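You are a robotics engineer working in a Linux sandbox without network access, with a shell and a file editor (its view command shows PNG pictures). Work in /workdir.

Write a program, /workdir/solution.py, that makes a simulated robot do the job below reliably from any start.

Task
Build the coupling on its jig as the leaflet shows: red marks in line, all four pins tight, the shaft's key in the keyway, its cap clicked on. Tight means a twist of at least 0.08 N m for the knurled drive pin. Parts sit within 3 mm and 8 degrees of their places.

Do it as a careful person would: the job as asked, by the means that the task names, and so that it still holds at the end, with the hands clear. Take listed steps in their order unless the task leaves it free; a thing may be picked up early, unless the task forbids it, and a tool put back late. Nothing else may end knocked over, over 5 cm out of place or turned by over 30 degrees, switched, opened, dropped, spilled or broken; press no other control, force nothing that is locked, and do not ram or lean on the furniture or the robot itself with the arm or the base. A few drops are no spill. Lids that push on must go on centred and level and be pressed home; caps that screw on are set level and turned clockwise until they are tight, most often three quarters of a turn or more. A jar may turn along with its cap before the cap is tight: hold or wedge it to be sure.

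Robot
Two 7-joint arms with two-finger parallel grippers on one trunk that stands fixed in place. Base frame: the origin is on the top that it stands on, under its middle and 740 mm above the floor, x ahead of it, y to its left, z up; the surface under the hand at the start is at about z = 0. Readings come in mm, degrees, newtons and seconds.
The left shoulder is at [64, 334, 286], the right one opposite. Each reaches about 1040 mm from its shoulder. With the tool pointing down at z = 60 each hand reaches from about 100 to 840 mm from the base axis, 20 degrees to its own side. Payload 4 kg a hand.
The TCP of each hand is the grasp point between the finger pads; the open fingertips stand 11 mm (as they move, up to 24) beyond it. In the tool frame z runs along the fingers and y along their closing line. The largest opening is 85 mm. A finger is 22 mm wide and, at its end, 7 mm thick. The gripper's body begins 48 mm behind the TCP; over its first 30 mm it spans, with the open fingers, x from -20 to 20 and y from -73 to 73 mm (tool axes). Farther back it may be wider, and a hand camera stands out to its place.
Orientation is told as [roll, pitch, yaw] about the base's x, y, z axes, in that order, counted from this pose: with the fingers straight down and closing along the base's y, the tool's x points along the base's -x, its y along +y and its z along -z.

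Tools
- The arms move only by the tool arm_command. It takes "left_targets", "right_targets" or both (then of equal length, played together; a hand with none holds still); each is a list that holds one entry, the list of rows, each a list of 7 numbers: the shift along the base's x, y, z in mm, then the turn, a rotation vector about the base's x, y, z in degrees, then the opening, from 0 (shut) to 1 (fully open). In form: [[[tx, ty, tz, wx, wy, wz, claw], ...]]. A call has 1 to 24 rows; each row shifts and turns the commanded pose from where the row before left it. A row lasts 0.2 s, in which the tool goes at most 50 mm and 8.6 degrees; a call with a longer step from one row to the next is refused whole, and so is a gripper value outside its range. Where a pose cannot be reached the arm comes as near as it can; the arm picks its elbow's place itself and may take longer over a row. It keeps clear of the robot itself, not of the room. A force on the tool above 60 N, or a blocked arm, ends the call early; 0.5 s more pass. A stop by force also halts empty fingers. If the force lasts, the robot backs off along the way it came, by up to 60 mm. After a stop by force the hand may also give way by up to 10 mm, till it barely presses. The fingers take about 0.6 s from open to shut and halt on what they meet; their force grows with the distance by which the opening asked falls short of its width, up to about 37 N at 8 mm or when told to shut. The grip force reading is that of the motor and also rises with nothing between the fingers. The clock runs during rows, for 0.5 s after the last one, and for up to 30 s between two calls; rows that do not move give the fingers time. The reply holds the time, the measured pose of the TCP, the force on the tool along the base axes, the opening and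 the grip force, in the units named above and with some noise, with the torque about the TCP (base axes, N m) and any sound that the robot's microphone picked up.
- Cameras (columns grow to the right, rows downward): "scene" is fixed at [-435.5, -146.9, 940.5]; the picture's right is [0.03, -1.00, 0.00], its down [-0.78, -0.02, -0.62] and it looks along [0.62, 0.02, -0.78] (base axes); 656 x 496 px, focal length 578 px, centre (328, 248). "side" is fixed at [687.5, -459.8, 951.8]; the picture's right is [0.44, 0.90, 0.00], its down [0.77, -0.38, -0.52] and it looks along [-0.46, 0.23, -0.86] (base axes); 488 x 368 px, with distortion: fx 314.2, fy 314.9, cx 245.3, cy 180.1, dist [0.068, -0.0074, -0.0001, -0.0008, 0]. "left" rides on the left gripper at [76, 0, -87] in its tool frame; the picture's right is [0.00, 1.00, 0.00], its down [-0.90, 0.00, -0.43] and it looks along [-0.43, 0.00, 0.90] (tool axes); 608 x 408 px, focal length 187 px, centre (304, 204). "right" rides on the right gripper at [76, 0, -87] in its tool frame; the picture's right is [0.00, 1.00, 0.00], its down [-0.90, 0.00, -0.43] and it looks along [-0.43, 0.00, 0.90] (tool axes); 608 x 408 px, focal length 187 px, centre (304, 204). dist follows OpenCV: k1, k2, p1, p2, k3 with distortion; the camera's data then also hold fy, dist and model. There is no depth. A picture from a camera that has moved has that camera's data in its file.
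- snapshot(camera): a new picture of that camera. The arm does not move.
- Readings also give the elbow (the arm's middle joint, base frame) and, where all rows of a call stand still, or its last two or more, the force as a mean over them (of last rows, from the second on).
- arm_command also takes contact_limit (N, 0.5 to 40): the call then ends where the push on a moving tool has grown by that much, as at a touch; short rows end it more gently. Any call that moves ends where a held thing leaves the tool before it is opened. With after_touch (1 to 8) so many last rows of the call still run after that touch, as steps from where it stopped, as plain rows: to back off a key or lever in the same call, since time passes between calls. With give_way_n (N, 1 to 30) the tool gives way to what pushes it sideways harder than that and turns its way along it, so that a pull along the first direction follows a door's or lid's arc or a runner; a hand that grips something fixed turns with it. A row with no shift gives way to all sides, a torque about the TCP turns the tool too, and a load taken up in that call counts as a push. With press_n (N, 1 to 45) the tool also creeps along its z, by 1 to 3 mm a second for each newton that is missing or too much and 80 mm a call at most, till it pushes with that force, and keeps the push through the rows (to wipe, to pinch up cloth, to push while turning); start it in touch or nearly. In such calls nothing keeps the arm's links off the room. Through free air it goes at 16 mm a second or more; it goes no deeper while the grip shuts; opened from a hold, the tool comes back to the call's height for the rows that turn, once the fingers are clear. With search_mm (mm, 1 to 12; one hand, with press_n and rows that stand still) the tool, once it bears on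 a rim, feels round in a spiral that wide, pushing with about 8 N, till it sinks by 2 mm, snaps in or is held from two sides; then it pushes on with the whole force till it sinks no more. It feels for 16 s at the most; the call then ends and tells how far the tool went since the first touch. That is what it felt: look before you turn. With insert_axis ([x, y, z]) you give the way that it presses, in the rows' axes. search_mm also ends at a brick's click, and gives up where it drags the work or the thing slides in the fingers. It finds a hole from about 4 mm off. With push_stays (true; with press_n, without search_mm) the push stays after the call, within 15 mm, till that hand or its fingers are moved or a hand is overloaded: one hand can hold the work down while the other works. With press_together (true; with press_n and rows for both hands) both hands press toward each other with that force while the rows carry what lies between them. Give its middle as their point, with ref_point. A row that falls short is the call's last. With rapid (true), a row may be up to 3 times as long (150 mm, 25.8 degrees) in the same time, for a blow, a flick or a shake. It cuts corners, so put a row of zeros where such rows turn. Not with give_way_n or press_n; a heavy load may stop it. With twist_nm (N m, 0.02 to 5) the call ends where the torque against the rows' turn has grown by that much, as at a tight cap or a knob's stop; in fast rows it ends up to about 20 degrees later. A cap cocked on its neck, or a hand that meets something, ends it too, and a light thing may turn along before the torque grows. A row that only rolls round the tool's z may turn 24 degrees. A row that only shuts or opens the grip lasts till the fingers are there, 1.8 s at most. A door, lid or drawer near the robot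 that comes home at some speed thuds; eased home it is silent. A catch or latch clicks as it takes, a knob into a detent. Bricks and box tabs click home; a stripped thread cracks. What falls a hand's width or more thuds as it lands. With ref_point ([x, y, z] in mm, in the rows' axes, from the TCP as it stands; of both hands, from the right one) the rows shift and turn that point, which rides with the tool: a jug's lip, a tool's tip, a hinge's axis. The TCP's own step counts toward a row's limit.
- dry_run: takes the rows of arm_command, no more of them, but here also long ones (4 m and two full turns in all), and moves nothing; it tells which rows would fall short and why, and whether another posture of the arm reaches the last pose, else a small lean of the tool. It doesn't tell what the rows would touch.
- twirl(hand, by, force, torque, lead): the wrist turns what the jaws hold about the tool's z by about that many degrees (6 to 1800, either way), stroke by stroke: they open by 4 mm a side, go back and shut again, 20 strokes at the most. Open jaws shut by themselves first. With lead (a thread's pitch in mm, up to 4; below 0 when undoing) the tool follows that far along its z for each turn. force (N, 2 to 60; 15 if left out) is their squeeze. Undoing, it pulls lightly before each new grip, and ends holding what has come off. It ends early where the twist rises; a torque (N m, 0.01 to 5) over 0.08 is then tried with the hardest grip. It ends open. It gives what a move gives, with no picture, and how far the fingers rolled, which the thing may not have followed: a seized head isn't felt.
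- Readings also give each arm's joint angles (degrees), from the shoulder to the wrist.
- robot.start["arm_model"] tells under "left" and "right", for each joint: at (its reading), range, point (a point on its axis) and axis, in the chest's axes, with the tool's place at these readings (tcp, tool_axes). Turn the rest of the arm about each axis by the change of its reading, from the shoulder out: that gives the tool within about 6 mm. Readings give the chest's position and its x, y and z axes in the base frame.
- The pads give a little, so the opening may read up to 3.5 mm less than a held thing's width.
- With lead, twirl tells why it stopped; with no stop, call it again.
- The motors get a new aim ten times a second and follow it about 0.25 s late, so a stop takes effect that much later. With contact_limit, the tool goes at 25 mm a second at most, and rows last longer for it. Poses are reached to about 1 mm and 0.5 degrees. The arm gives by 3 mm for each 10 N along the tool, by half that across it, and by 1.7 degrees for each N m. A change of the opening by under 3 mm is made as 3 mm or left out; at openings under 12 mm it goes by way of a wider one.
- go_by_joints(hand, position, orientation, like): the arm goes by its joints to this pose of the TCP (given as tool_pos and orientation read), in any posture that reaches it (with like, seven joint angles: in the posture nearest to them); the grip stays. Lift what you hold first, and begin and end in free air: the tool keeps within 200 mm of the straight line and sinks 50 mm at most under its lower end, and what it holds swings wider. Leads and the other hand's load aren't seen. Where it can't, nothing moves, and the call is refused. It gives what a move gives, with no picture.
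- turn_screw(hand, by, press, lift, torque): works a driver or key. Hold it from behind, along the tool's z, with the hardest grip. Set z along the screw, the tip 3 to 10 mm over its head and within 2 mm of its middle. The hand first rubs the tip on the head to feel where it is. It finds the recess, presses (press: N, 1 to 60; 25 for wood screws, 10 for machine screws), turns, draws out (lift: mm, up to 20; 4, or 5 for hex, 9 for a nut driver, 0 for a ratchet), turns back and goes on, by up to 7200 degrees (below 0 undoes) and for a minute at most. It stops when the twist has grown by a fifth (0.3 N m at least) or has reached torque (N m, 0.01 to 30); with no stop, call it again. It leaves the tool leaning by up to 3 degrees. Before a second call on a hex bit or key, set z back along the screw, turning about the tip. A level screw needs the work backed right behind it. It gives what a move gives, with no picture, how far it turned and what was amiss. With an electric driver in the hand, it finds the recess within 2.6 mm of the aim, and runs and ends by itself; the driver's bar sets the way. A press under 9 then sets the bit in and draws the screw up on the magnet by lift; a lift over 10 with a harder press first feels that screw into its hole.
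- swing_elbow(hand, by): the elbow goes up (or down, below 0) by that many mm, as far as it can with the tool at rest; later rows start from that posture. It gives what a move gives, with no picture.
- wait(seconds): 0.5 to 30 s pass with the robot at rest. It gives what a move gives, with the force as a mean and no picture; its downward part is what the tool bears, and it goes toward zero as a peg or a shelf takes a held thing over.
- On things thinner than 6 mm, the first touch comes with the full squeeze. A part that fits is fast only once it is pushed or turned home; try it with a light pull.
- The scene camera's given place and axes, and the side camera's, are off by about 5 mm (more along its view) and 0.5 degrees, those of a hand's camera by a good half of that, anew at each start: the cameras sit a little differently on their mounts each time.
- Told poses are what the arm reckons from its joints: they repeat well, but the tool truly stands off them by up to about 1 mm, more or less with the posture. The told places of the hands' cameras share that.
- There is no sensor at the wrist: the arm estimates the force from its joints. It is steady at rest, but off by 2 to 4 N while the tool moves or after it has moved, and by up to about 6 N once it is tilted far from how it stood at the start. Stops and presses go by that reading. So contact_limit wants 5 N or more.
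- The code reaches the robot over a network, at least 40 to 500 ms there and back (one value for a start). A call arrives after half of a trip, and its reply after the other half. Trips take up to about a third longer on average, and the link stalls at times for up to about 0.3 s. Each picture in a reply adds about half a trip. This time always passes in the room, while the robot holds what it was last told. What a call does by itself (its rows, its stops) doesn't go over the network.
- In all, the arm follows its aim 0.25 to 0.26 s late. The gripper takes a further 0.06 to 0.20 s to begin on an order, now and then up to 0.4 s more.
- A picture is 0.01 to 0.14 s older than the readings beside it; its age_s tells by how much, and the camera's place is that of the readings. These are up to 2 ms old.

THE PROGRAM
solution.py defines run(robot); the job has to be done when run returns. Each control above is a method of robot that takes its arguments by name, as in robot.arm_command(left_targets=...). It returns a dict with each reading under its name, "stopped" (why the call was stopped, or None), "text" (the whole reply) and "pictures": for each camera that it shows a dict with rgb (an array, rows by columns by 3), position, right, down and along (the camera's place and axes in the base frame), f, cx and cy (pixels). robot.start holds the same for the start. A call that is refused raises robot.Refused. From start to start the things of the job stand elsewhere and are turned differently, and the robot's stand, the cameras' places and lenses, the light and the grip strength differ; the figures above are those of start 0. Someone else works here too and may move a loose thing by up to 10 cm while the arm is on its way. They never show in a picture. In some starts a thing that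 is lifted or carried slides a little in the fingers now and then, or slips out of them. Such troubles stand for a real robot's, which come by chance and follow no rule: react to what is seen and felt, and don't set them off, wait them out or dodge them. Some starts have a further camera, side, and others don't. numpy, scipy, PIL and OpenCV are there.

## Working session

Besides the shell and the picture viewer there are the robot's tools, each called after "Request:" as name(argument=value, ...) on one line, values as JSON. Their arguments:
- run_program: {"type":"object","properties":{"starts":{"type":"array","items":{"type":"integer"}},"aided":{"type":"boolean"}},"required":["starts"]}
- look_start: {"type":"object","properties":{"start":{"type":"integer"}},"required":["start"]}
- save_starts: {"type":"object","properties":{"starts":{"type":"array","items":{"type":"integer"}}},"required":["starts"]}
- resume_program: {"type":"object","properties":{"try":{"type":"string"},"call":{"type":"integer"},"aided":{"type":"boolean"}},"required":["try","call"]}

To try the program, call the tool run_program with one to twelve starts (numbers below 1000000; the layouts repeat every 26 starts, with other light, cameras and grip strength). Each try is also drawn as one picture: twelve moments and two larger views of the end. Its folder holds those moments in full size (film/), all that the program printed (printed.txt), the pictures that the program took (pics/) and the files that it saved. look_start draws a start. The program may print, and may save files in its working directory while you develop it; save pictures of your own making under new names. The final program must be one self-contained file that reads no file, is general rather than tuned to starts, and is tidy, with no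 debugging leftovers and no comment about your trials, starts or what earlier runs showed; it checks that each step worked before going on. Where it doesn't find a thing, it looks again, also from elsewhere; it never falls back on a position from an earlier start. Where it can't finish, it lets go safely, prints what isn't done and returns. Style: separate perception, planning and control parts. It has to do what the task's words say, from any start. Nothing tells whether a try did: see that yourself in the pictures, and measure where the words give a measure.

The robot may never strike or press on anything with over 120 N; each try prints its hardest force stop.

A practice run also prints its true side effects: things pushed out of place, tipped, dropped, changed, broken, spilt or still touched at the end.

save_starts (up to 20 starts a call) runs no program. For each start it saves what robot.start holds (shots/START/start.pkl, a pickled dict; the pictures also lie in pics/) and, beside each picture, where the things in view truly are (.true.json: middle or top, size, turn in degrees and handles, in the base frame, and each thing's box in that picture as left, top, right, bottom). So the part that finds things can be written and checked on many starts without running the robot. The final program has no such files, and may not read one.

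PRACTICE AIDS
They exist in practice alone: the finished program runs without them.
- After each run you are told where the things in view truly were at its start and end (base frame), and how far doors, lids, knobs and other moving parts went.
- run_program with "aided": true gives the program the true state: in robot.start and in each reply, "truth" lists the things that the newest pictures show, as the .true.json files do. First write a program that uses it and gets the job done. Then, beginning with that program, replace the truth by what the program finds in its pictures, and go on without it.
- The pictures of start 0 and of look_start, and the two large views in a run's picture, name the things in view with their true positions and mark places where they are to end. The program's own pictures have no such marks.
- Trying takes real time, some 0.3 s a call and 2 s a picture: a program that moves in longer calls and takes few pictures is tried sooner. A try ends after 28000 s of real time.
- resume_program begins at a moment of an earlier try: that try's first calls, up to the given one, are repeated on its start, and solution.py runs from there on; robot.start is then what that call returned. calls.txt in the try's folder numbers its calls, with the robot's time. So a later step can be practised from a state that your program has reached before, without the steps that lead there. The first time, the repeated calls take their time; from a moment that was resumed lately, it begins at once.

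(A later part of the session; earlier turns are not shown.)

```bash
cd /workdir && cat src/52_path.py src/55_grasp.py src/60_control.py
```

```text
class PathSearch:
    """Finds straight joint moves that lead an arm to a posture. A load is kept low and away from the jig where that can be done."""

    STOP_COST = 20.0  # a stop on the way counts as so many degrees of joint motion
    LEG_HEIGHTS = (14.0, 14.0, 14.0, 25.0, 42.0, 60.0, 80.0, 105.0)

    def __init__(self, planner, side, start, goal, hand, load, clearance):
        self.planner, self.side, self.model = planner, side, planner.models[side]
        self.ends = np.array([start, goal])
        self.load, self.spheres, self.clearance = load, np.vstack([hand, load]), clearance
        self.large = planner.large_solids(side, other_at_rest=False)
        self.solids = planner.bench_solids() + self.large + [FLOOR]
        self.end_tools = self.model.forward(self.ends)
        self.end_gaps = np.minimum(self._gaps(self.ends, self.end_tools), 10.0)

    def find(self):
        """The postures to go to in turn, or None."""
        if not len(self.load) and np.isfinite(self._leg_costs(self.ends[:1], self.ends[1:])[0]):
            return self._in_short_legs(self.ends)
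        for spread, count, lowered in ((12.0, 80, 600), (25.0, 200, 150), (45.0, 400, 0)):
            vias = [self._scattered(count, spread), *map(self._withdrawn, self.ends)]
            if len(self.load) and lowered:
                vias.append(self._lowered(lowered, 4.0 * spread))
            vias = np.vstack(vias)
            vias = vias[(self.model.joint_room(vias) > 6) & (np.abs(vias[:, 5]) > 12) & (vias[:, 3] > 15)]
            route = self._cheapest_route(np.vstack([self.ends, vias[self._clear(vias)]]))
            if route is not None:
                return self._in_short_legs(route)
        return None

    def _gaps(self, joints, tools):
        gaps = np.minimum(self.planner.hand_gap(tools, self.spheres, self.solids),
                          self.planner.limb_gap(self.side, joints, self.spheres, self.large))
        return np.where(tools[..., 2, 2] < -0.05, gaps, -1.0)

    def _clear(self, joints):
        """Whether postures keep the clearance; near its ends a path needs no more than these have."""
        tools = self.model.forward(joints)
        away = np.linalg.norm(tools[..., None, :3, 3] - self.end_tools[:, :3, 3], axis=-1)
        return self._gaps(joints, tools) >= np.minimum(self.clearance, (self.end_gaps - 3.0 + 0.12 * away).min(-1))

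    def _load_place(self, tools):
        """Where the load's middle is over the bench, with the height of its lowest point."""
        centres = apply(tools, self.load[:, :3])
        return np.concatenate([centres[..., :2].mean(-2), (centres[..., 2:] - self.load[:, 3:]).min(-2)], -1)

    def _hazard(self, joints):
        """How bad it would be if the load fell from each posture; 1 for an empty hand."""
        if not len(self.load):
            return np.ones(joints.shape[:-1])
        place = self._load_place(self.model.forward(joints))
        from_jig = np.linalg.norm(place[..., :2] - self.planner.station.jig[:2, 3], axis=-1)
        return np.maximum(place[..., 2] / 15.0, 1.0) + 5.0 * ramp(from_jig, 130.0, 60.0)

    def _lengths(self, a, b):
        shifts = self.model.forward(a)[..., :3, 3] - self.model.forward(b)[..., :3, 3]
        return self.STOP_COST + np.abs(a - b).max(-1) + 0.2 * np.linalg.norm(shifts, axis=-1)

    def _leg_costs(self, a, b):
        ok = np.ones(len(a), bool)
        steps = np.abs((b - a) * [1, 1, 1, 1, 0.6, 0.6, 0.3]).max(-1) / 1.0 + 2
        for most in (5, 15, 400):
            if ok.any():
                ok[ok] = self._clear(np.linspace(a[ok], b[ok], int(min(most, steps[ok].max())))).all(0)
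        return np.where(ok, self._lengths(a, b) * self._hazard(np.linspace(a, b, 7)).mean(0), np.inf)

    def _cheapest_route(self, nodes):
        """Searches on guessed costs, and works out the true ones only for the legs that look best."""
        hazard = self._hazard(nodes)
        costs = self._lengths(nodes[:, None], nodes[None]) * (hazard[:, None] + hazard) / 2
        known = np.eye(len(nodes), dtype=bool)
        for turn in range(40):
            if turn == 39:
                costs[~known] = np.inf
            (outward, inward), (_, onward) = dijkstra(costs, indices=[0, 1], return_predecessors=True)
            if not np.isfinite(inward[0]):
                return None
            route = [0]
            while route[-1] != 1:
                route.append(onward[route[-1]])
            if known[route[:-1], route[1:]].all():
                return nodes[route]
            through = np.where(known, np.inf, outward[:, None] + costs + inward)
            a, b = np.unravel_index(np.argsort(through, axis=None)[:60], through.shape)
            costs[a, b] = costs[b, a] = self._leg_costs(nodes[a], nodes[b])
            known[a, b] = known[b, a] = True

    def _between(self, count):
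        shares = self.planner.random.choice([0.0, 0.25, 0.5, 0.75, 1.0, 1.0], (count, 1))
        return shares, self.ends[0] + shares * (self.ends[1] - self.ends[0])

    def _scattered(self, count, spread):
        _, joints = self._between(count)
        return joints + self.planner.random.normal(0, spread, joints.shape) * [1, 0.7, 0.7, 0.7, 0.5, 0.7, 0.5]

    def _lowered(self, count, spread):
        """Postures about the direct way that hold the load a little over the bench or over what stands on it."""
        random, (first, last) = self.planner.random, self._load_place(self.end_tools)
        shares, joints = self._between(count)
        places = first + np.clip(shares + random.normal(0, 0.3, shares.shape), 0, 1) * (last - first)
        places += random.normal(0, 1, places.shape) * spread * random.choice([0.1, 1.0, 1.7], shares.shape)
        places[:, 2] = random.choice([*self.LEG_HEIGHTS, first[2], last[2], last[2]], len(places))
        tools = self.model.forward(joints)
        for share in (0.5, 1.0):
            joints, ok = self.model.follow(joints, shifted(tools, share * (places - self._load_place(tools))))
        return joints[ok]

    def _withdrawn(self, joints):
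        """Postures near this one with the tool raised or the arm folded."""
        postures = [[joints[0], lean, 0, bend, 0, np.copysign(100, joints[5]), joints[6]] for lean, bend in Planner.FOLDS]
        pose = self.model.forward(joints)
        for height in (25, 50, 75, 100, 150, 200, 250, 300):
            joints, ok = self.model.follow(joints, shifted(pose, height * UP))
            postures += [joints] if ok else []
        return np.array(postures)

    def _in_short_legs(self, postures):
        """Splits legs until each keeps near its chord, as go_by_joints demands."""
        legs = []
        for a, b in zip(postures, postures[1:]):
            places = self.model.forward(np.linspace(a, b, 13))[:, :3, 3]
            sink = places[[0, -1], 2].min() - places[:, 2].min()
            if sink > 25 or segment_gap(places, places[0], places[-1]).max() > 110:
                legs += self._in_short_legs([a, (a + b) / 2, b])
            elif np.abs(b - a).max() > 0.2:
                legs.append(b)
        return legs


@dataclass
class Grip:
    """One way of holding a part, with the tool poses that hold it so."""
    poses: np.ndarray
    width: float
    cost: float
    firm: bool = True  # good enough to fit the part with


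@dataclass
class Transfer:
    part: Part
    seat: Seat
    pick: Reach  # the look, two poses on the way in, the grasp open and shut, two poses on the way up
    place: Reach  # the hover, half way down, the release, two poses on the way out
    start: np.ndarray  # the part's pose that this was planned for
    width: float
    opening: float
    cost: float

    @property
    def side(self):
        return self.pick.side

    @property
    def end(self):
        """The part's pose when the hand lets go of it."""
        return self.place.poses[2] @ np.linalg.inv(self.pick.poses[4]) @ self.start


LOOK_DISTANCE = 60.0
HOVER_HEIGHT = 16.0
LIFT_HEIGHT = 20.0
RELEASE_PLAY = 9.0


def pad_poses(point, depth, width, headings, lean):
    """Tool poses with level jaws that reach so deep below a point, the pads bearing there as broadly as they can."""
    sine, cosine = abs(np.sin(np.radians(lean))), np.cos(np.radians(lean))
    aside = max(0.0, FINGER_HALF_WIDTH - depth / max(2 * sine, 1e-6))
    back = (depth - (FINGER_HALF_WIDTH - aside) * sine) / cosine
    poses = tool_pose((0, 0, 0), np.asarray(headings, float), lean)
    poses[:, :3, 3] = point - apply(poses, [(-np.sign(lean) * aside, 0.0, fingertip_reach(width) - back)])[:, 0]
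    return poses


def standing_grips(part):
    """From above, round whichever end is up."""
    kind, inverted = part.kind, part.tilt > 90.0
    frame = (part.reversed() if inverted else part).pose
    depth = min(kind.grip_depth / 2, 12.0)
    along = kind.length - kind.grip_depth + depth
    width = 2 * kind.radius_at(kind.length - along if inverted else along)
    return [Grip(frame @ pad_poses(along * UP, depth, width, np.arange(0.0, 360.0, 7.5), lean), width, abs(lean) / 8)
            for lean in (0, 12, -12, 25, -24, 38, -38, 50, 62) if width < FULL_OPENING]


def lying_grips(part):
    """Across the part near its top end; then, only to bring it into the open, elsewhere along it or by its ends."""
    kind, axis = part.kind, part.pose[:3, 2]
    level = make_pose(part.point(0.0), spin(2, azimuth_of(axis)) @ spin(1, part.tilt - 90.0))
    depth, top = min(kind.radius - 2.0, 8.0), max(kind.length - 11.0, kind.length / 2)
    stances = [(0.0, 180, 45), (0.2, 180, 35), (0.5, 180, 55), (0.6, 180, 22), (0.8, 0, -18), (1.0, 0, 0), (1.6, 180, 0),
               (2.0, 0, 22), (2.0, 180, -18), (2.5, 0, 45), (3.0, 0, 60)]
    places = [(0.0, top, depth), (1.0, top + 5.0, depth - 2.0), (2.0, top + 11.0, depth - 2.0)]
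    if kind.length > 40.0:
        places += [(2.5, 18.0, 3.0), (3.0, 8.0, 3.0), (3.5, 0.0, 3.0)]
    grips = []
    for place_cost, along, reach in places:
        width = 2 * kind.radius_at(along + FINGER_HALF_WIDTH - 4.0)
        grips += [Grip(level @ pad_poses((along, 0, 0), reach, width, [heading], lean), width, place_cost + cost, place_cost < 1.5)
                  for cost, heading, lean in stances]
    for aside, lean in grid([0, -4, 4, -7, 7], [0, 15, -15, 30, 45]):
        poses = pad_poses((kind.length / 2, aside, 0), 3.0 + abs(lean) / 15, kind.length, [90, -90], lean)
        if abs(aside) < 5.0 or lean == 0:
            grips += [Grip(level @ pose[None], kind.length, 2.0 + abs(aside) / 5 + abs(lean) / 20, False) for pose in poses]
    return [grip for grip in grips if grip.width < FULL_OPENING]


def grips_for(part):
    return lying_grips(part) if part.lying else standing_grips(part)


def seated_poses(seat, kind, hold):
    """All poses that count as that seat: any turn about the vertical, unless a key or mark fixes it.

    A part that is to lie is rolled so that the hand is above it."""
    part = Part(kind, shifted(seat.pose, seat.short * UP))
    if part.lying:
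        part.pose = part.pose @ upright((0, 0, 0), -azimuth_of(-hold[2, :3]))
    turns = np.zeros(1) if kind.keyed and not seat.on_bench else np.arange(0.0, 360.0, 15.0)
    return slid(part.pose, grid([0], [0], turns), upright(part.middle))


class TransferPlanner:
    """Chooses the arm, the grip and the postures that take a part to a seat."""

    PLAYS = ((20.0, 0.0), (12.0, 0.5), (7.0, 1.5), (4.5, 3.0))  # how much wider than the part the jaws open, and its cost
    AWKWARD = 6.5  # a transfer that costs more is better done in two

    def __init__(self, planner):
        self.planner, self.station = planner, planner.station
        self.failed_grasps = []
        self.known_picks = {}

    def lift_of(self, part):
        """The shift that takes a part clear of what it lies in or against, and out from under the jig's flange."""
        spheres = part_spheres(part.kind, part.pose)
        outward = (spheres[:, :3] - self.station.jig[:3, 3]) * (1, 1, 0)
        under = FLANGE_RADIUS + 8.0 + spheres[:, 3] - np.linalg.norm(outward, axis=1)
        aside = max(under.max(), 0.0) * unit(outward[under.argmax()]) * (part.middle[2] < JIG_TOP - 15.0)
        shifts = aside + (LIFT_HEIGHT + np.arange(0.0, 70.0, 5.0))[:, None] * UP
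        gaps = least_gap(self.planner.bench_solids([part]), spheres[:, :3] + shifts[:, None], spheres[:, 3])
        return shifts[np.argmax(gaps > -2.0)]

    def picks(self, side, part, grip, opening):
        key = side, grip.poses.tobytes(), opening
        if key not in self.known_picks:
            lift = self.lift_of(part)
            poses = np.stack([*(backed_off(grip.poses, d) for d in (LOOK_DISTANCE, 30.0, 12.0, 0.0)), grip.poses,
                              shifted(grip.poses, lift), shifted(grip.poses, lift + 30.0 * UP)], 1)
            spheres = [hand_spheres(opening)] * 4 + [hand_spheres(grip.width)] * 3
            costs = 4.0 * ramp(np.abs(grip.poses[:, :3, 1] @ part.pose[:3, 0]), 0.25, 0.7) * (part.kind is SHAFT and not part.lying)
            for failed in self.failed_grasps:
                alike = np.abs((grip.poses[:, :3, :3] * failed[:3, :3]).sum(1)).min(-1) > 0.9
                costs += 4.0 * alike * (np.linalg.norm(grip.poses[:, :3, 3] - failed[:3, 3], axis=-1) < 8.0)
            self.known_picks[key] = self.planner.reach(side, poses, spheres, self.planner.bench_solids([part]), costs, limit=60)
        return self.known_picks[key]

    def places(self, side, part, seat, tools, hold, width, origins):
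        hover = seat.entry - seat.short + (LIFT_HEIGHT if seat.on_bench else HOVER_HEIGHT)
        poses = np.stack([shifted(tools, hover * UP), shifted(tools, hover / 2 * UP), tools,
                          backed_off(tools, 20.0), backed_off(tools, 50.0)], 1)
        loaded = np.vstack([hand_spheres(width), part_spheres(part.kind, hold)])
        spheres = [loaded, hand_spheres(width)] + [hand_spheres(width + RELEASE_PLAY)] * 3
        return self.planner.reach(side, poses, spheres, self.planner.bench_solids([part]), 0.0, 60, origins)

    def options(self, part, seat):
        """The transfers in one grip, as a stream in the order of the grips' costs."""
        steepest = 13.0 if not (part.lying or seat.on_bench) else 85.0
        trials = [(grip.cost + cost, grip, play) for grip in grips_for(part)
                  for play, cost in self.PLAYS if grip.firm or Part(part.kind, seat.pose).lying or not part.lying]
        for cost, grip, play in sorted(trials, key=lambda trial: trial[0]):
            holds = np.linalg.inv(grip.poses) @ part.pose
            tool = seated_poses(seat, part.kind, holds[0])[0] @ np.linalg.inv(holds[0])
            if -tool[2, 2] > np.cos(np.radians(steepest)):
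                opening = min(grip.width + play, FULL_OPENING)
                yield cost, [Transfer(part, seat, pick, place, part.pose, grip.width, opening, cost + pick.cost + place.cost)
                             for side in SIDES for pick, place in self._paired(side, part, seat, grip, opening, holds)]

    def _paired(self, side, part, seat, grip, opening, holds):
        picks = self.picks(side, part, grip, opening)
        if not picks:
            return []
        hold = holds[picks[0].index]
        targets = seated_poses(seat, part.kind, hold)
        if len(targets) > 1:
            places = self.places(side, part, seat, targets @ np.linalg.inv(hold), hold, grip.width, picks[0].joints)
            return [(picks[0], place) for place in places[:1]]
        tools = targets[0] @ np.linalg.inv(holds[[pick.index for pick in picks]])
        places = self.places(side, part, seat, tools, hold, grip.width, [pick.joints for pick in picks])
        return [(picks[place.index], place) for place in places]

    def direct(self, part, seat):
        """The best transfer in one grip, or None."""
        best = None
        for cost, transfers in self.options(part, seat):
            best = cheapest([best, *transfers])
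            if best and best.cost < cost + 2.4:
                break
        return best

    def free_spots(self, part):
        """Clear places on the bench, those that suit both arms first."""
        planner, jig = self.planner, self.station.jig
        spots = apply(jig, grid(np.arange(-200, 201, 20), np.arange(-400, 401, 20), [0]))
        solids = planner.bench_solids([part]) + planner.furniture() + MAST
        room = least_gap(solids, spots[:, None] + 5 * UP, np.zeros(1), 200.0) - max(part.kind.radius, 25.0)
        spans = np.array([np.linalg.norm(spots - model.base, axis=1) for model in planner.models.values()])
        costs = (((spans - 470) / 200) ** 4).sum(0) + 3 * np.maximum(0, 1 - room / 60) ** 2
        costs += np.linalg.norm(spots - part.middle, axis=1) / 300.0
        chosen = []
        for k in np.argsort(costs):
            if room[k] > 15 and spans[:, k].min() > 150 and all(np.linalg.norm(spots[k] - s) > 70 for s in chosen):
                chosen.append(spots[k])
        return chosen[:10]

    def staged(self, part, seat, most):
        """A transfer to a spot on the bench from which the part goes to its seat, each costing less than most; or None."""
        for spot in self.free_spots(part):
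            first = self.direct(part, Seat(resting_pose(part.kind, spot, 0.0), on_bench=True))
            if first and first.cost < most:
                part.pose = first.end
                second = self.direct(part, seat)
                part.pose = first.start
                if second and second.cost < most:
                    return first
        return None

    def laid_down(self, part):
        """A transfer that lays the part on its side in the open, or None."""
        seats = (Seat(lying_pose(part.kind, spot + part.kind.radius * UP, 0.0), on_bench=True) for spot in self.free_spots(part))
        return next(filter(None, (self.direct(part, seat) for seat in seats)), None)

    def either_end(self, part, plan):
        """What a plan gives for the part, or for it end for end where that makes no difference."""
        transfer = plan(part)
        if part.kind.reversible and part.lying and (transfer is None or transfer.cost > self.AWKWARD):
            part.pose = part.reversed().pose
            transfer = cheapest([transfer, plan(part)])
            part.pose = transfer.start if transfer else part.pose
        return transfer

    def hemmed_in(self, part):
        """Whether the hand would find no room at the part once the flange and the pins are on the jig."""
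        station, listed = self.station, self.station.parts
        station.parts = [Part(kind, seat_on(station.jig, kind, place).pose) for kind in (FLANGE, PIN)
                         for place in station.free_places(kind)]
        self.known_picks = {}
        room = any(self.picks(side, part, grip, grip.width + 12.0) for grip in grips_for(part) for side in SIDES)
        station.parts, self.known_picks = listed, {}
        return not room

    def choose(self, parts, seat, ready):
        """How one of the parts gets to the seat, or at least nearer to it; None if there is no way."""
        self.known_picks = {}
        strays = [part for part in parts if not ready(part)]
        best = cheapest(self.direct(part, seat) for part in parts if ready(part))
        if best and best.cost < self.AWKWARD and not strays:
            return best
        most = best.cost - 2.0 if best and not strays else np.inf
        plans = [(part, lambda p: self.staged(p, seat, most)) for part in strays or parts]
        plans += [(part, self.laid_down) for part in strays if part.kind not in (FLANGE, PIN)]
        return next(filter(None, (self.either_end(part, plan) for part, plan in plans)), best)


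def cheapest(ways):
    return min(filter(None, ways), key=lambda way: way.cost, default=None)


# ======================================================================================
# Control
# ======================================================================================

class Trouble(Exception):
    """A step did not go as planned."""


class Arms:
    """Moves the arms, keeps their last readings and takes pictures."""

    def __init__(self, robot, planner):
        self.robot, self.planner = robot, planner
        self.reading = robot.start
        self.opening = {side: FULL_OPENING for side in SIDES}
        self.load = {side: np.zeros((0, 4)) for side in SIDES}
        self.resting = set()
        self.sounds = []
        self.camera_fix = {side: np.eye(4) for side in SIDES}

    def call(self, control, **arguments):
        self.reading = getattr(self.robot, control)(**arguments)
        self.sounds += [line for line in self.reading["text"].splitlines() if line.startswith("heard")]
        for side in SIDES:
            self.planner.joints[side] = np.array(self.reading[f"{side}_joint angles"], float)
        return self.reading

    def pose(self, side):
        axes = Rotation.from_euler("xyz", self.reading[f"{side}_orientation"], degrees=True).as_matrix()
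        return make_pose(self.reading[f"{side}_tool_pos"], axes @ TOOL_DOWN)

    def width(self, side):
        return self.reading[f"{side}_grip_width"]

    def spheres(self, side):
        return np.vstack([hand_spheres(self.width(side)), self.load[side]])

    def view_of(self, camera, picture):
        view = View(camera, picture, self.planner.robot_spheres({side: self.spheres(side) for side in SIDES}))
        view.pose = view.told @ self.camera_fix.get(camera, np.eye(4))
        if self.planner.station.leaflet is not None:
            view.hide_block(self.planner.leaflet(5.0))
        return view

    def look(self, camera):
        return self.view_of(camera, self.robot.snapshot(camera=camera)["pictures"][camera])

    def rows(self, side, steps, **options):
        """Plays steps of (shift, turn); tells why they were stopped, if they were."""
        claw = self.opening[side] / FULL_OPENING
        rows = [[*map(float, step), claw] for step in steps]
        for first in range(0, len(rows), 24):
            if self.call("arm_command", **{f"{side}_targets": [rows[first:first + 24]]}, **options)["stopped"]:
                break
        return self.reading["stopped"]

    def move(self, side, target, speed=100.0, **options):
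        """A straight move that starts and ends gently."""
        pose = self.pose(side)
        step = np.concatenate([target[:3, 3] - pose[:3, 3], turn_between(pose, target)])
        count = int(max(np.linalg.norm(step[:3]) / (0.2 * speed), np.linalg.norm(step[3:]) / 5.0)) + 2
        shares = np.linspace(0, 1, count + 1)
        shares = np.diff(shares - 0.5 * np.sin(2 * np.pi * shares) / (2 * np.pi))
        return self.rows(side, [*(shares[:, None] * step), np.zeros(6)], **options)

    def settle(self, side, target):
        """Takes out what is left between the tool and a pose that it has just gone to."""
        pose = self.pose(side)
        shift, turn = target[:3, 3] - pose[:3, 3], turn_between(pose, target)
        if np.linalg.norm(shift) > 0.6 or np.linalg.norm(turn) > 0.5:
            self.move(side, target, 25.0)

    def feel_toward(self, side, target, speed=25.0, limit=7.0):
        """Goes toward a pose until something is touched; tells how far short of it the tool is.

        The force reading drifts while the arm moves, so a first stop is tried once more."""
        for _ in range(2):
            self.move(side, target, speed, contact_limit=limit)
            short = np.linalg.norm(target[:3, 3] - self.pose(side)[:3, 3])
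            if short < 2.5 or self.width(side) < 2.0:
                break
        return short

    def set_opening(self, side, opening):
        self.opening[side] = float(np.clip(opening, 0.0, FULL_OPENING))
        self.rows(side, np.zeros((2, 6)))

    def find_way(self, side, start, goal):
        """The postures that lead from one to another with the most clearance to be had, or None."""
        hand, load = hand_spheres(self.width(side)), self.load[side]
        searches = (PathSearch(self.planner, side, start, goal, hand, load, clearance).find()
                    for clearance in ((9.0, 4.0) if len(load) else (20.0, 10.0, 4.0)))
        return next((path for path in searches if path is not None), None)

    def travel(self, side, goal, path=None):
        """Takes the arm through free air to a posture, the other arm having made room."""
        self.rest(other_side(side))
        self.resting.discard(side)
        self._travel_alone(side, goal, path)

    def rest(self, side):
        if side not in self.resting:
            self._travel_alone(side, self.planner.rest[side])
            self.resting.add(side)

    def _travel_alone(self, side, goal, path=None):
        for _ in range(3):
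            path = path or self.find_way(side, self.planner.joints[side], goal)
            if path is not None and all(self._swing(side, joints) for joints in path):
                return
            path = None
        raise Trouble(f"no clear way for the {side} arm")

    def _swing(self, side, joints, halvings=3):
        """One straight joint move, taken in halves where the robot refuses it whole."""
        pose = self.planner.models[side].forward(joints)
        angles = Rotation.from_matrix(pose[:3, :3] @ TOOL_DOWN).as_euler("xyz", degrees=True)
        try:
            self.call("go_by_joints", hand=side, position=pose[:3, 3].tolist(), orientation=angles.tolist(),
                      like=joints.tolist())
        except self.robot.Refused:
            middle = (self.planner.joints[side] + joints) / 2
            return halvings > 0 and all(self._swing(side, goal, halvings - 1) for goal in (middle, joints))
        if self.reading["stopped"]:
            raise Trouble(f"the {side} arm was stopped on its way: {self.reading['stopped']}")
        return True
```

```bash
cd /workdir && cat src/70_look.py
```

```text
class Eyes:
    """Carries the hand cameras about and keeps what is known of the station up to date."""

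    SURVEYS = (grid([-110, 130], [-400, -140, 120, 380], [0]), grid([-190, 10, 210], [-520, -260, 0, 260, 520], [0]))
    SURVEY_AIM = (35, 0, 230)

    def __init__(self, arms):
        self.arms, self.planner, self.station = arms, arms.planner, arms.planner.station
        self.jig_as_seen = {}

    def find_station(self):
        """Finds the jig, the leaflet and the wall; the hands turn to look about if that is needed."""
        arms, station = self.arms, self.station
        views = [arms.view_of(camera, picture) for camera, picture in arms.reading["pictures"].items()]
        sweeps = {side: 80.0 * np.sign(self.planner.joints[side][6] * self.planner.models[side].signs[6]) for side in SIDES}
        for least, rise in ((0.45, 40.0), (0.45, 0.0), (0.25, 0.0), (0.25, None)):
            jig_score, jig = find_jig(views)
            leaflet_score, leaflet = find_leaflet(views, jig)
            if min(jig_score, leaflet_score) > least:
                station.jig, station.leaflet, station.wall = jig, leaflet, find_back_wall(views, jig)
                return
            for side in SIDES if rise is not None else ():
                arms.move(side, shifted(arms.pose(side), rise * UP))
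                pose = arms.pose(side)
                arms.move(side, make_pose(pose[:3, 3], spin(2, sweeps[side]) @ pose[:3, :3]))
                views.append(arms.look(side))
        raise Trouble("the jig was not found")

    def viewpoint(self, target, aim, sides=SIDES, heading=None, lean=0.0):
        ways = [self.planner.viewpoint(side, target, aim, self.arms.spheres(side), heading, lean) for side in sides]
        return min(filter(None, ways), key=lambda way: way.cost, default=None)

    def look_from(self, way):
        self.arms.travel(way.side, way.joints)
        return self.arms.look(way.side)

    def calibrate(self, side):
        """Finds how the hand camera truly sits, by looking at the jig from all round."""
        top, views = self.station.jig[:3, 3] + JIG_TOP * UP, []
        heading = azimuth_of(top - self.planner.models[side].base)
        for turn, distance, lean in ((-135, 85, 0), (-45, 85, 0), (0, 85, 45), (0, 220, 0), (45, 85, 0), (135, 85, 0), (135, 85, -30)):
            way = self.viewpoint(top, (0, 0, distance), [side], heading + turn, lean)
            if way:
                views.append(self.look_from(way))
        fix, jig, match = calibrate_camera(views, self.station.jig)
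        if len(views) < 3 or match < 0.4:
            raise Trouble(f"the {side} camera did not make out the jig")
        self.arms.camera_fix[side] = fix
        self.station.jig = self.jig_as_seen[side] = jig
        return views

    def survey(self, targets):
        """Both arms look over their share of these places."""
        shares, views = {side: [] for side in SIDES}, []
        for target in targets:
            way = self.viewpoint(target, self.SURVEY_AIM)
            if way:
                shares[way.side].append(target)
        for side in sorted(SIDES, key=lambda s: np.linalg.norm(self.planner.models[s].base - self.station.jig[:3, 3])):
            if side not in self.jig_as_seen:
                views += self.calibrate(side)
            while shares[side]:
                here = self.arms.pose(side)[:3, 3]
                shares[side].sort(key=lambda target: -np.linalg.norm(target - here))
                way = self.viewpoint(shares[side].pop(), self.SURVEY_AIM, [side])
                if way:
                    views.append(self.look_from(way))
        return views

    def take_stock(self):
        """Lists the loose parts, looking from more places if some are not seen at first."""
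        station, views = self.station, []
        for targets in self.SURVEYS:
            views += self.survey(apply(station.jig, targets))
            found = list_parts(views, station)
            if len(found) == sum(kind.count for kind in KINDS):
                break
        station.parts = [part for part in found if in_the_open(station, part)]
        for part in found:
            if not in_the_open(station, part) and not self.inspect(part.kind, part.middle):
                station.lost.append(part)
        for kind in KINDS:
            unseen = kind.count - sum(part.kind is kind for part in found)
            station.lost += [Part(kind, station.jig) for _ in range(unseen)]
        station.surveyed = True

    def look_round(self, target, distance):
        """Close views of a point from all sides, by one arm as far as it can."""
        views, sides = [], SIDES
        for heading in (0.0, 90.0, 180.0, 270.0):
            way = self.viewpoint(target, (0, 0, distance), sides, heading, -10.0)
            if way:
                views.append(self.look_from(way))
                sides = [way.side]
        return views

    def inspect(self, kind, place):
        """Looks closely for a part that lies about a place in any way, and lists it; tells whether it is there."""
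        views = self.look_round(place * (1, 1, 0) + 12.0 * UP, 90.0 + kind.radius)
        return self.list_stray(views, kind, fit_stray, place * (1, 1, 0) + 26.0 * UP, (24.0, 24.0, 24.0))

    def list_stray(self, views, kind, finder, *where):
        station, solids = self.station, self.planner.known_solids() + [FLOOR]
        sureness, part = finder(views, kind, *where, solids) if views else (0.0, None)
        if sureness < 0.2:
            return False
        if kind is SHAFT:
            turn_to_key(views, part, solids)
        if in_the_open(station, part):
            settle_stray(views, part, solids)
        station.parts.append(part)
        return True

    def list_seated(self, views, kind):
        """Lists a part that has dropped into a free seat of its own; tells whether there is one."""
        for place in self.station.free_places(kind) if views else ():
            part = Part(kind, seated_pose(self.jig_as_seen[views[0].name], kind, place))
            if shows_in_seat(views, part, self.planner.known_solids()):
                part.fitted = kind is not CAP and (kind is not FLANGE or self.marks_in_line(views, part))
                self.station.parts.append(part)
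                return True
        return False

    def search(self, lost):
        """Looks for a part near where it was last seen, on the coupling, and then all over the bench."""
        station, kind, views, tried = self.station, lost.kind, [], []
        last, top = lost.middle * (1, 1, 0), station.jig[:3, 3] + station.coupling_top() * UP
        close = self.look_round(top, 110.0) if np.linalg.norm((last - top)[:2]) < 150.0 else []
        if self.list_seated(close, kind):
            return True
        for half_size, targets in ((260.0, last + circle(90.0, 0.0, 4)), *((800.0, apply(station.jig, t)) for t in self.SURVEYS)):
            views += [hide_listed(view, station) for view in self.survey(targets)]
            for spot in unexplained_spots(views, station, kind, last, half_size) if views else ():
                if all(np.linalg.norm(spot - other) > 15.0 for other in tried):
                    tried.append(spot)
                    if self.inspect(kind, spot):
                        return True
            if kind is SPIGOT and self.list_stray(close, kind, fit_lying, station.jig[:3, 3] + JIG_TOP * UP):
                return True
            if self.list_stray(close, kind, fit_stray, top, (60.0, 60.0, 36.0)):
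                return True
            close = []
        return False

    def find_lost(self):
        station = self.station
        while station.lost:
            station.parts = [part for part in station.parts if part is not station.lost[0]]
            station.surveyed = False
            found = self.search(station.lost[0])
            station.surveyed = True
            print(f"The {station.lost.pop(0).kind.name} was {'found again' if found else 'not found'}.")

    def confirm(self, side, part):
        """Sets a loose part's pose by a close look, which it gives."""
        station, view, solids = self.station, self.arms.look(side), self.planner.bench_solids([part])
        seen = Part(part.kind, part.pose)
        share = refine_part([view], seen, solids)
        if share < 0.55:
            others = [other for other in station.parts if other is not part]
            for _, near in find_parts([view], station, part.middle, 130, 1.5, [part.kind], 0.25):
                if not any(overlap(near, other) for other in others):
                    near_share = refine_part([view], near, solids)
                    if near_share > share + 0.1:
                        share, seen = near_share, near
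        if share < 0.36:
            station.lost.append(part)
            raise Trouble(f"the {part.kind.name} is not where it was")
        part.pose = seen.pose
        return view

    def study_key(self, shaft):
        """Walks round the standing shaft until its key faces the camera; tells whether the key was seen."""
        heading, seen = None, False
        for _ in range(6):
            way = self.viewpoint(shaft.middle - 24.0 * UP, (0, 0, 125), heading=heading, lean=-15.0)
            if way is None:
                break
            self.arms.travel(way.side, way.joints)
            view = self.confirm(way.side, shaft)
            camera = azimuth_of(view.pose[:3, 3] - shaft.middle)
            if turn_to_key([view], shaft, self.planner.bench_solids([shaft])):
                heading = azimuth_of(shaft.pose[:3, 0])
                if seen or abs(wrap(camera - heading)) < 30.0:
                    return True
                seen = True
            elif seen:
                break
            else:
                heading = (camera if heading is None else heading) + 105.0
        return seen

    def marks_in_line(self, views, flange):
        """Sets the seated flange's turn by its red mark and its holes; tells whether it is in line with the jig's mark."""
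        marked = Part(FLANGE, flange.pose)
        if turn_to_mark(views, marked) > 0.3:
            flange.pose = marked.pose
        refine_part(views, flange, [])
        return abs(wrap(azimuth_of(flange.pose[:3, 0]) - azimuth_of(self.station.jig[:3, 0]))) < 4.0

    def see_coupling(self, side):
        """The jig's frame as this arm's camera finds it now; once the flange is on, its holes are what counts."""
        view = self.arms.look(side)
        solids = [solid for part in self.station.fitted() if part.kind is not FLANGE for solid in part_solids(part, 0.5)]
        jig = self.jig_as_seen[side]
        for flange in self.station.fitted(FLANGE):
            guess = upright((*jig[:2, 3], flange.pose[2, 3]), azimuth_of(flange.pose[:3, 0]))
            share, pose = fit_edges([view], FLANGE, guess, solids, 2.0, 15.0)
            if share < 0.3:
                self.station.lost.append(flange)
                raise Trouble("the flange does not seem to sit as it did")
            flange.pose = pose if share > 0.4 else guess
            return shifted(flange.pose, -flange.pose[2, 3] * UP)
        share, pose = fit_edges([view], JIG, jig, solids, 2.0, 2.5)
        self.jig_as_seen[side] = pose if share > 0.4 else jig
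        return self.jig_as_seen[side]
```

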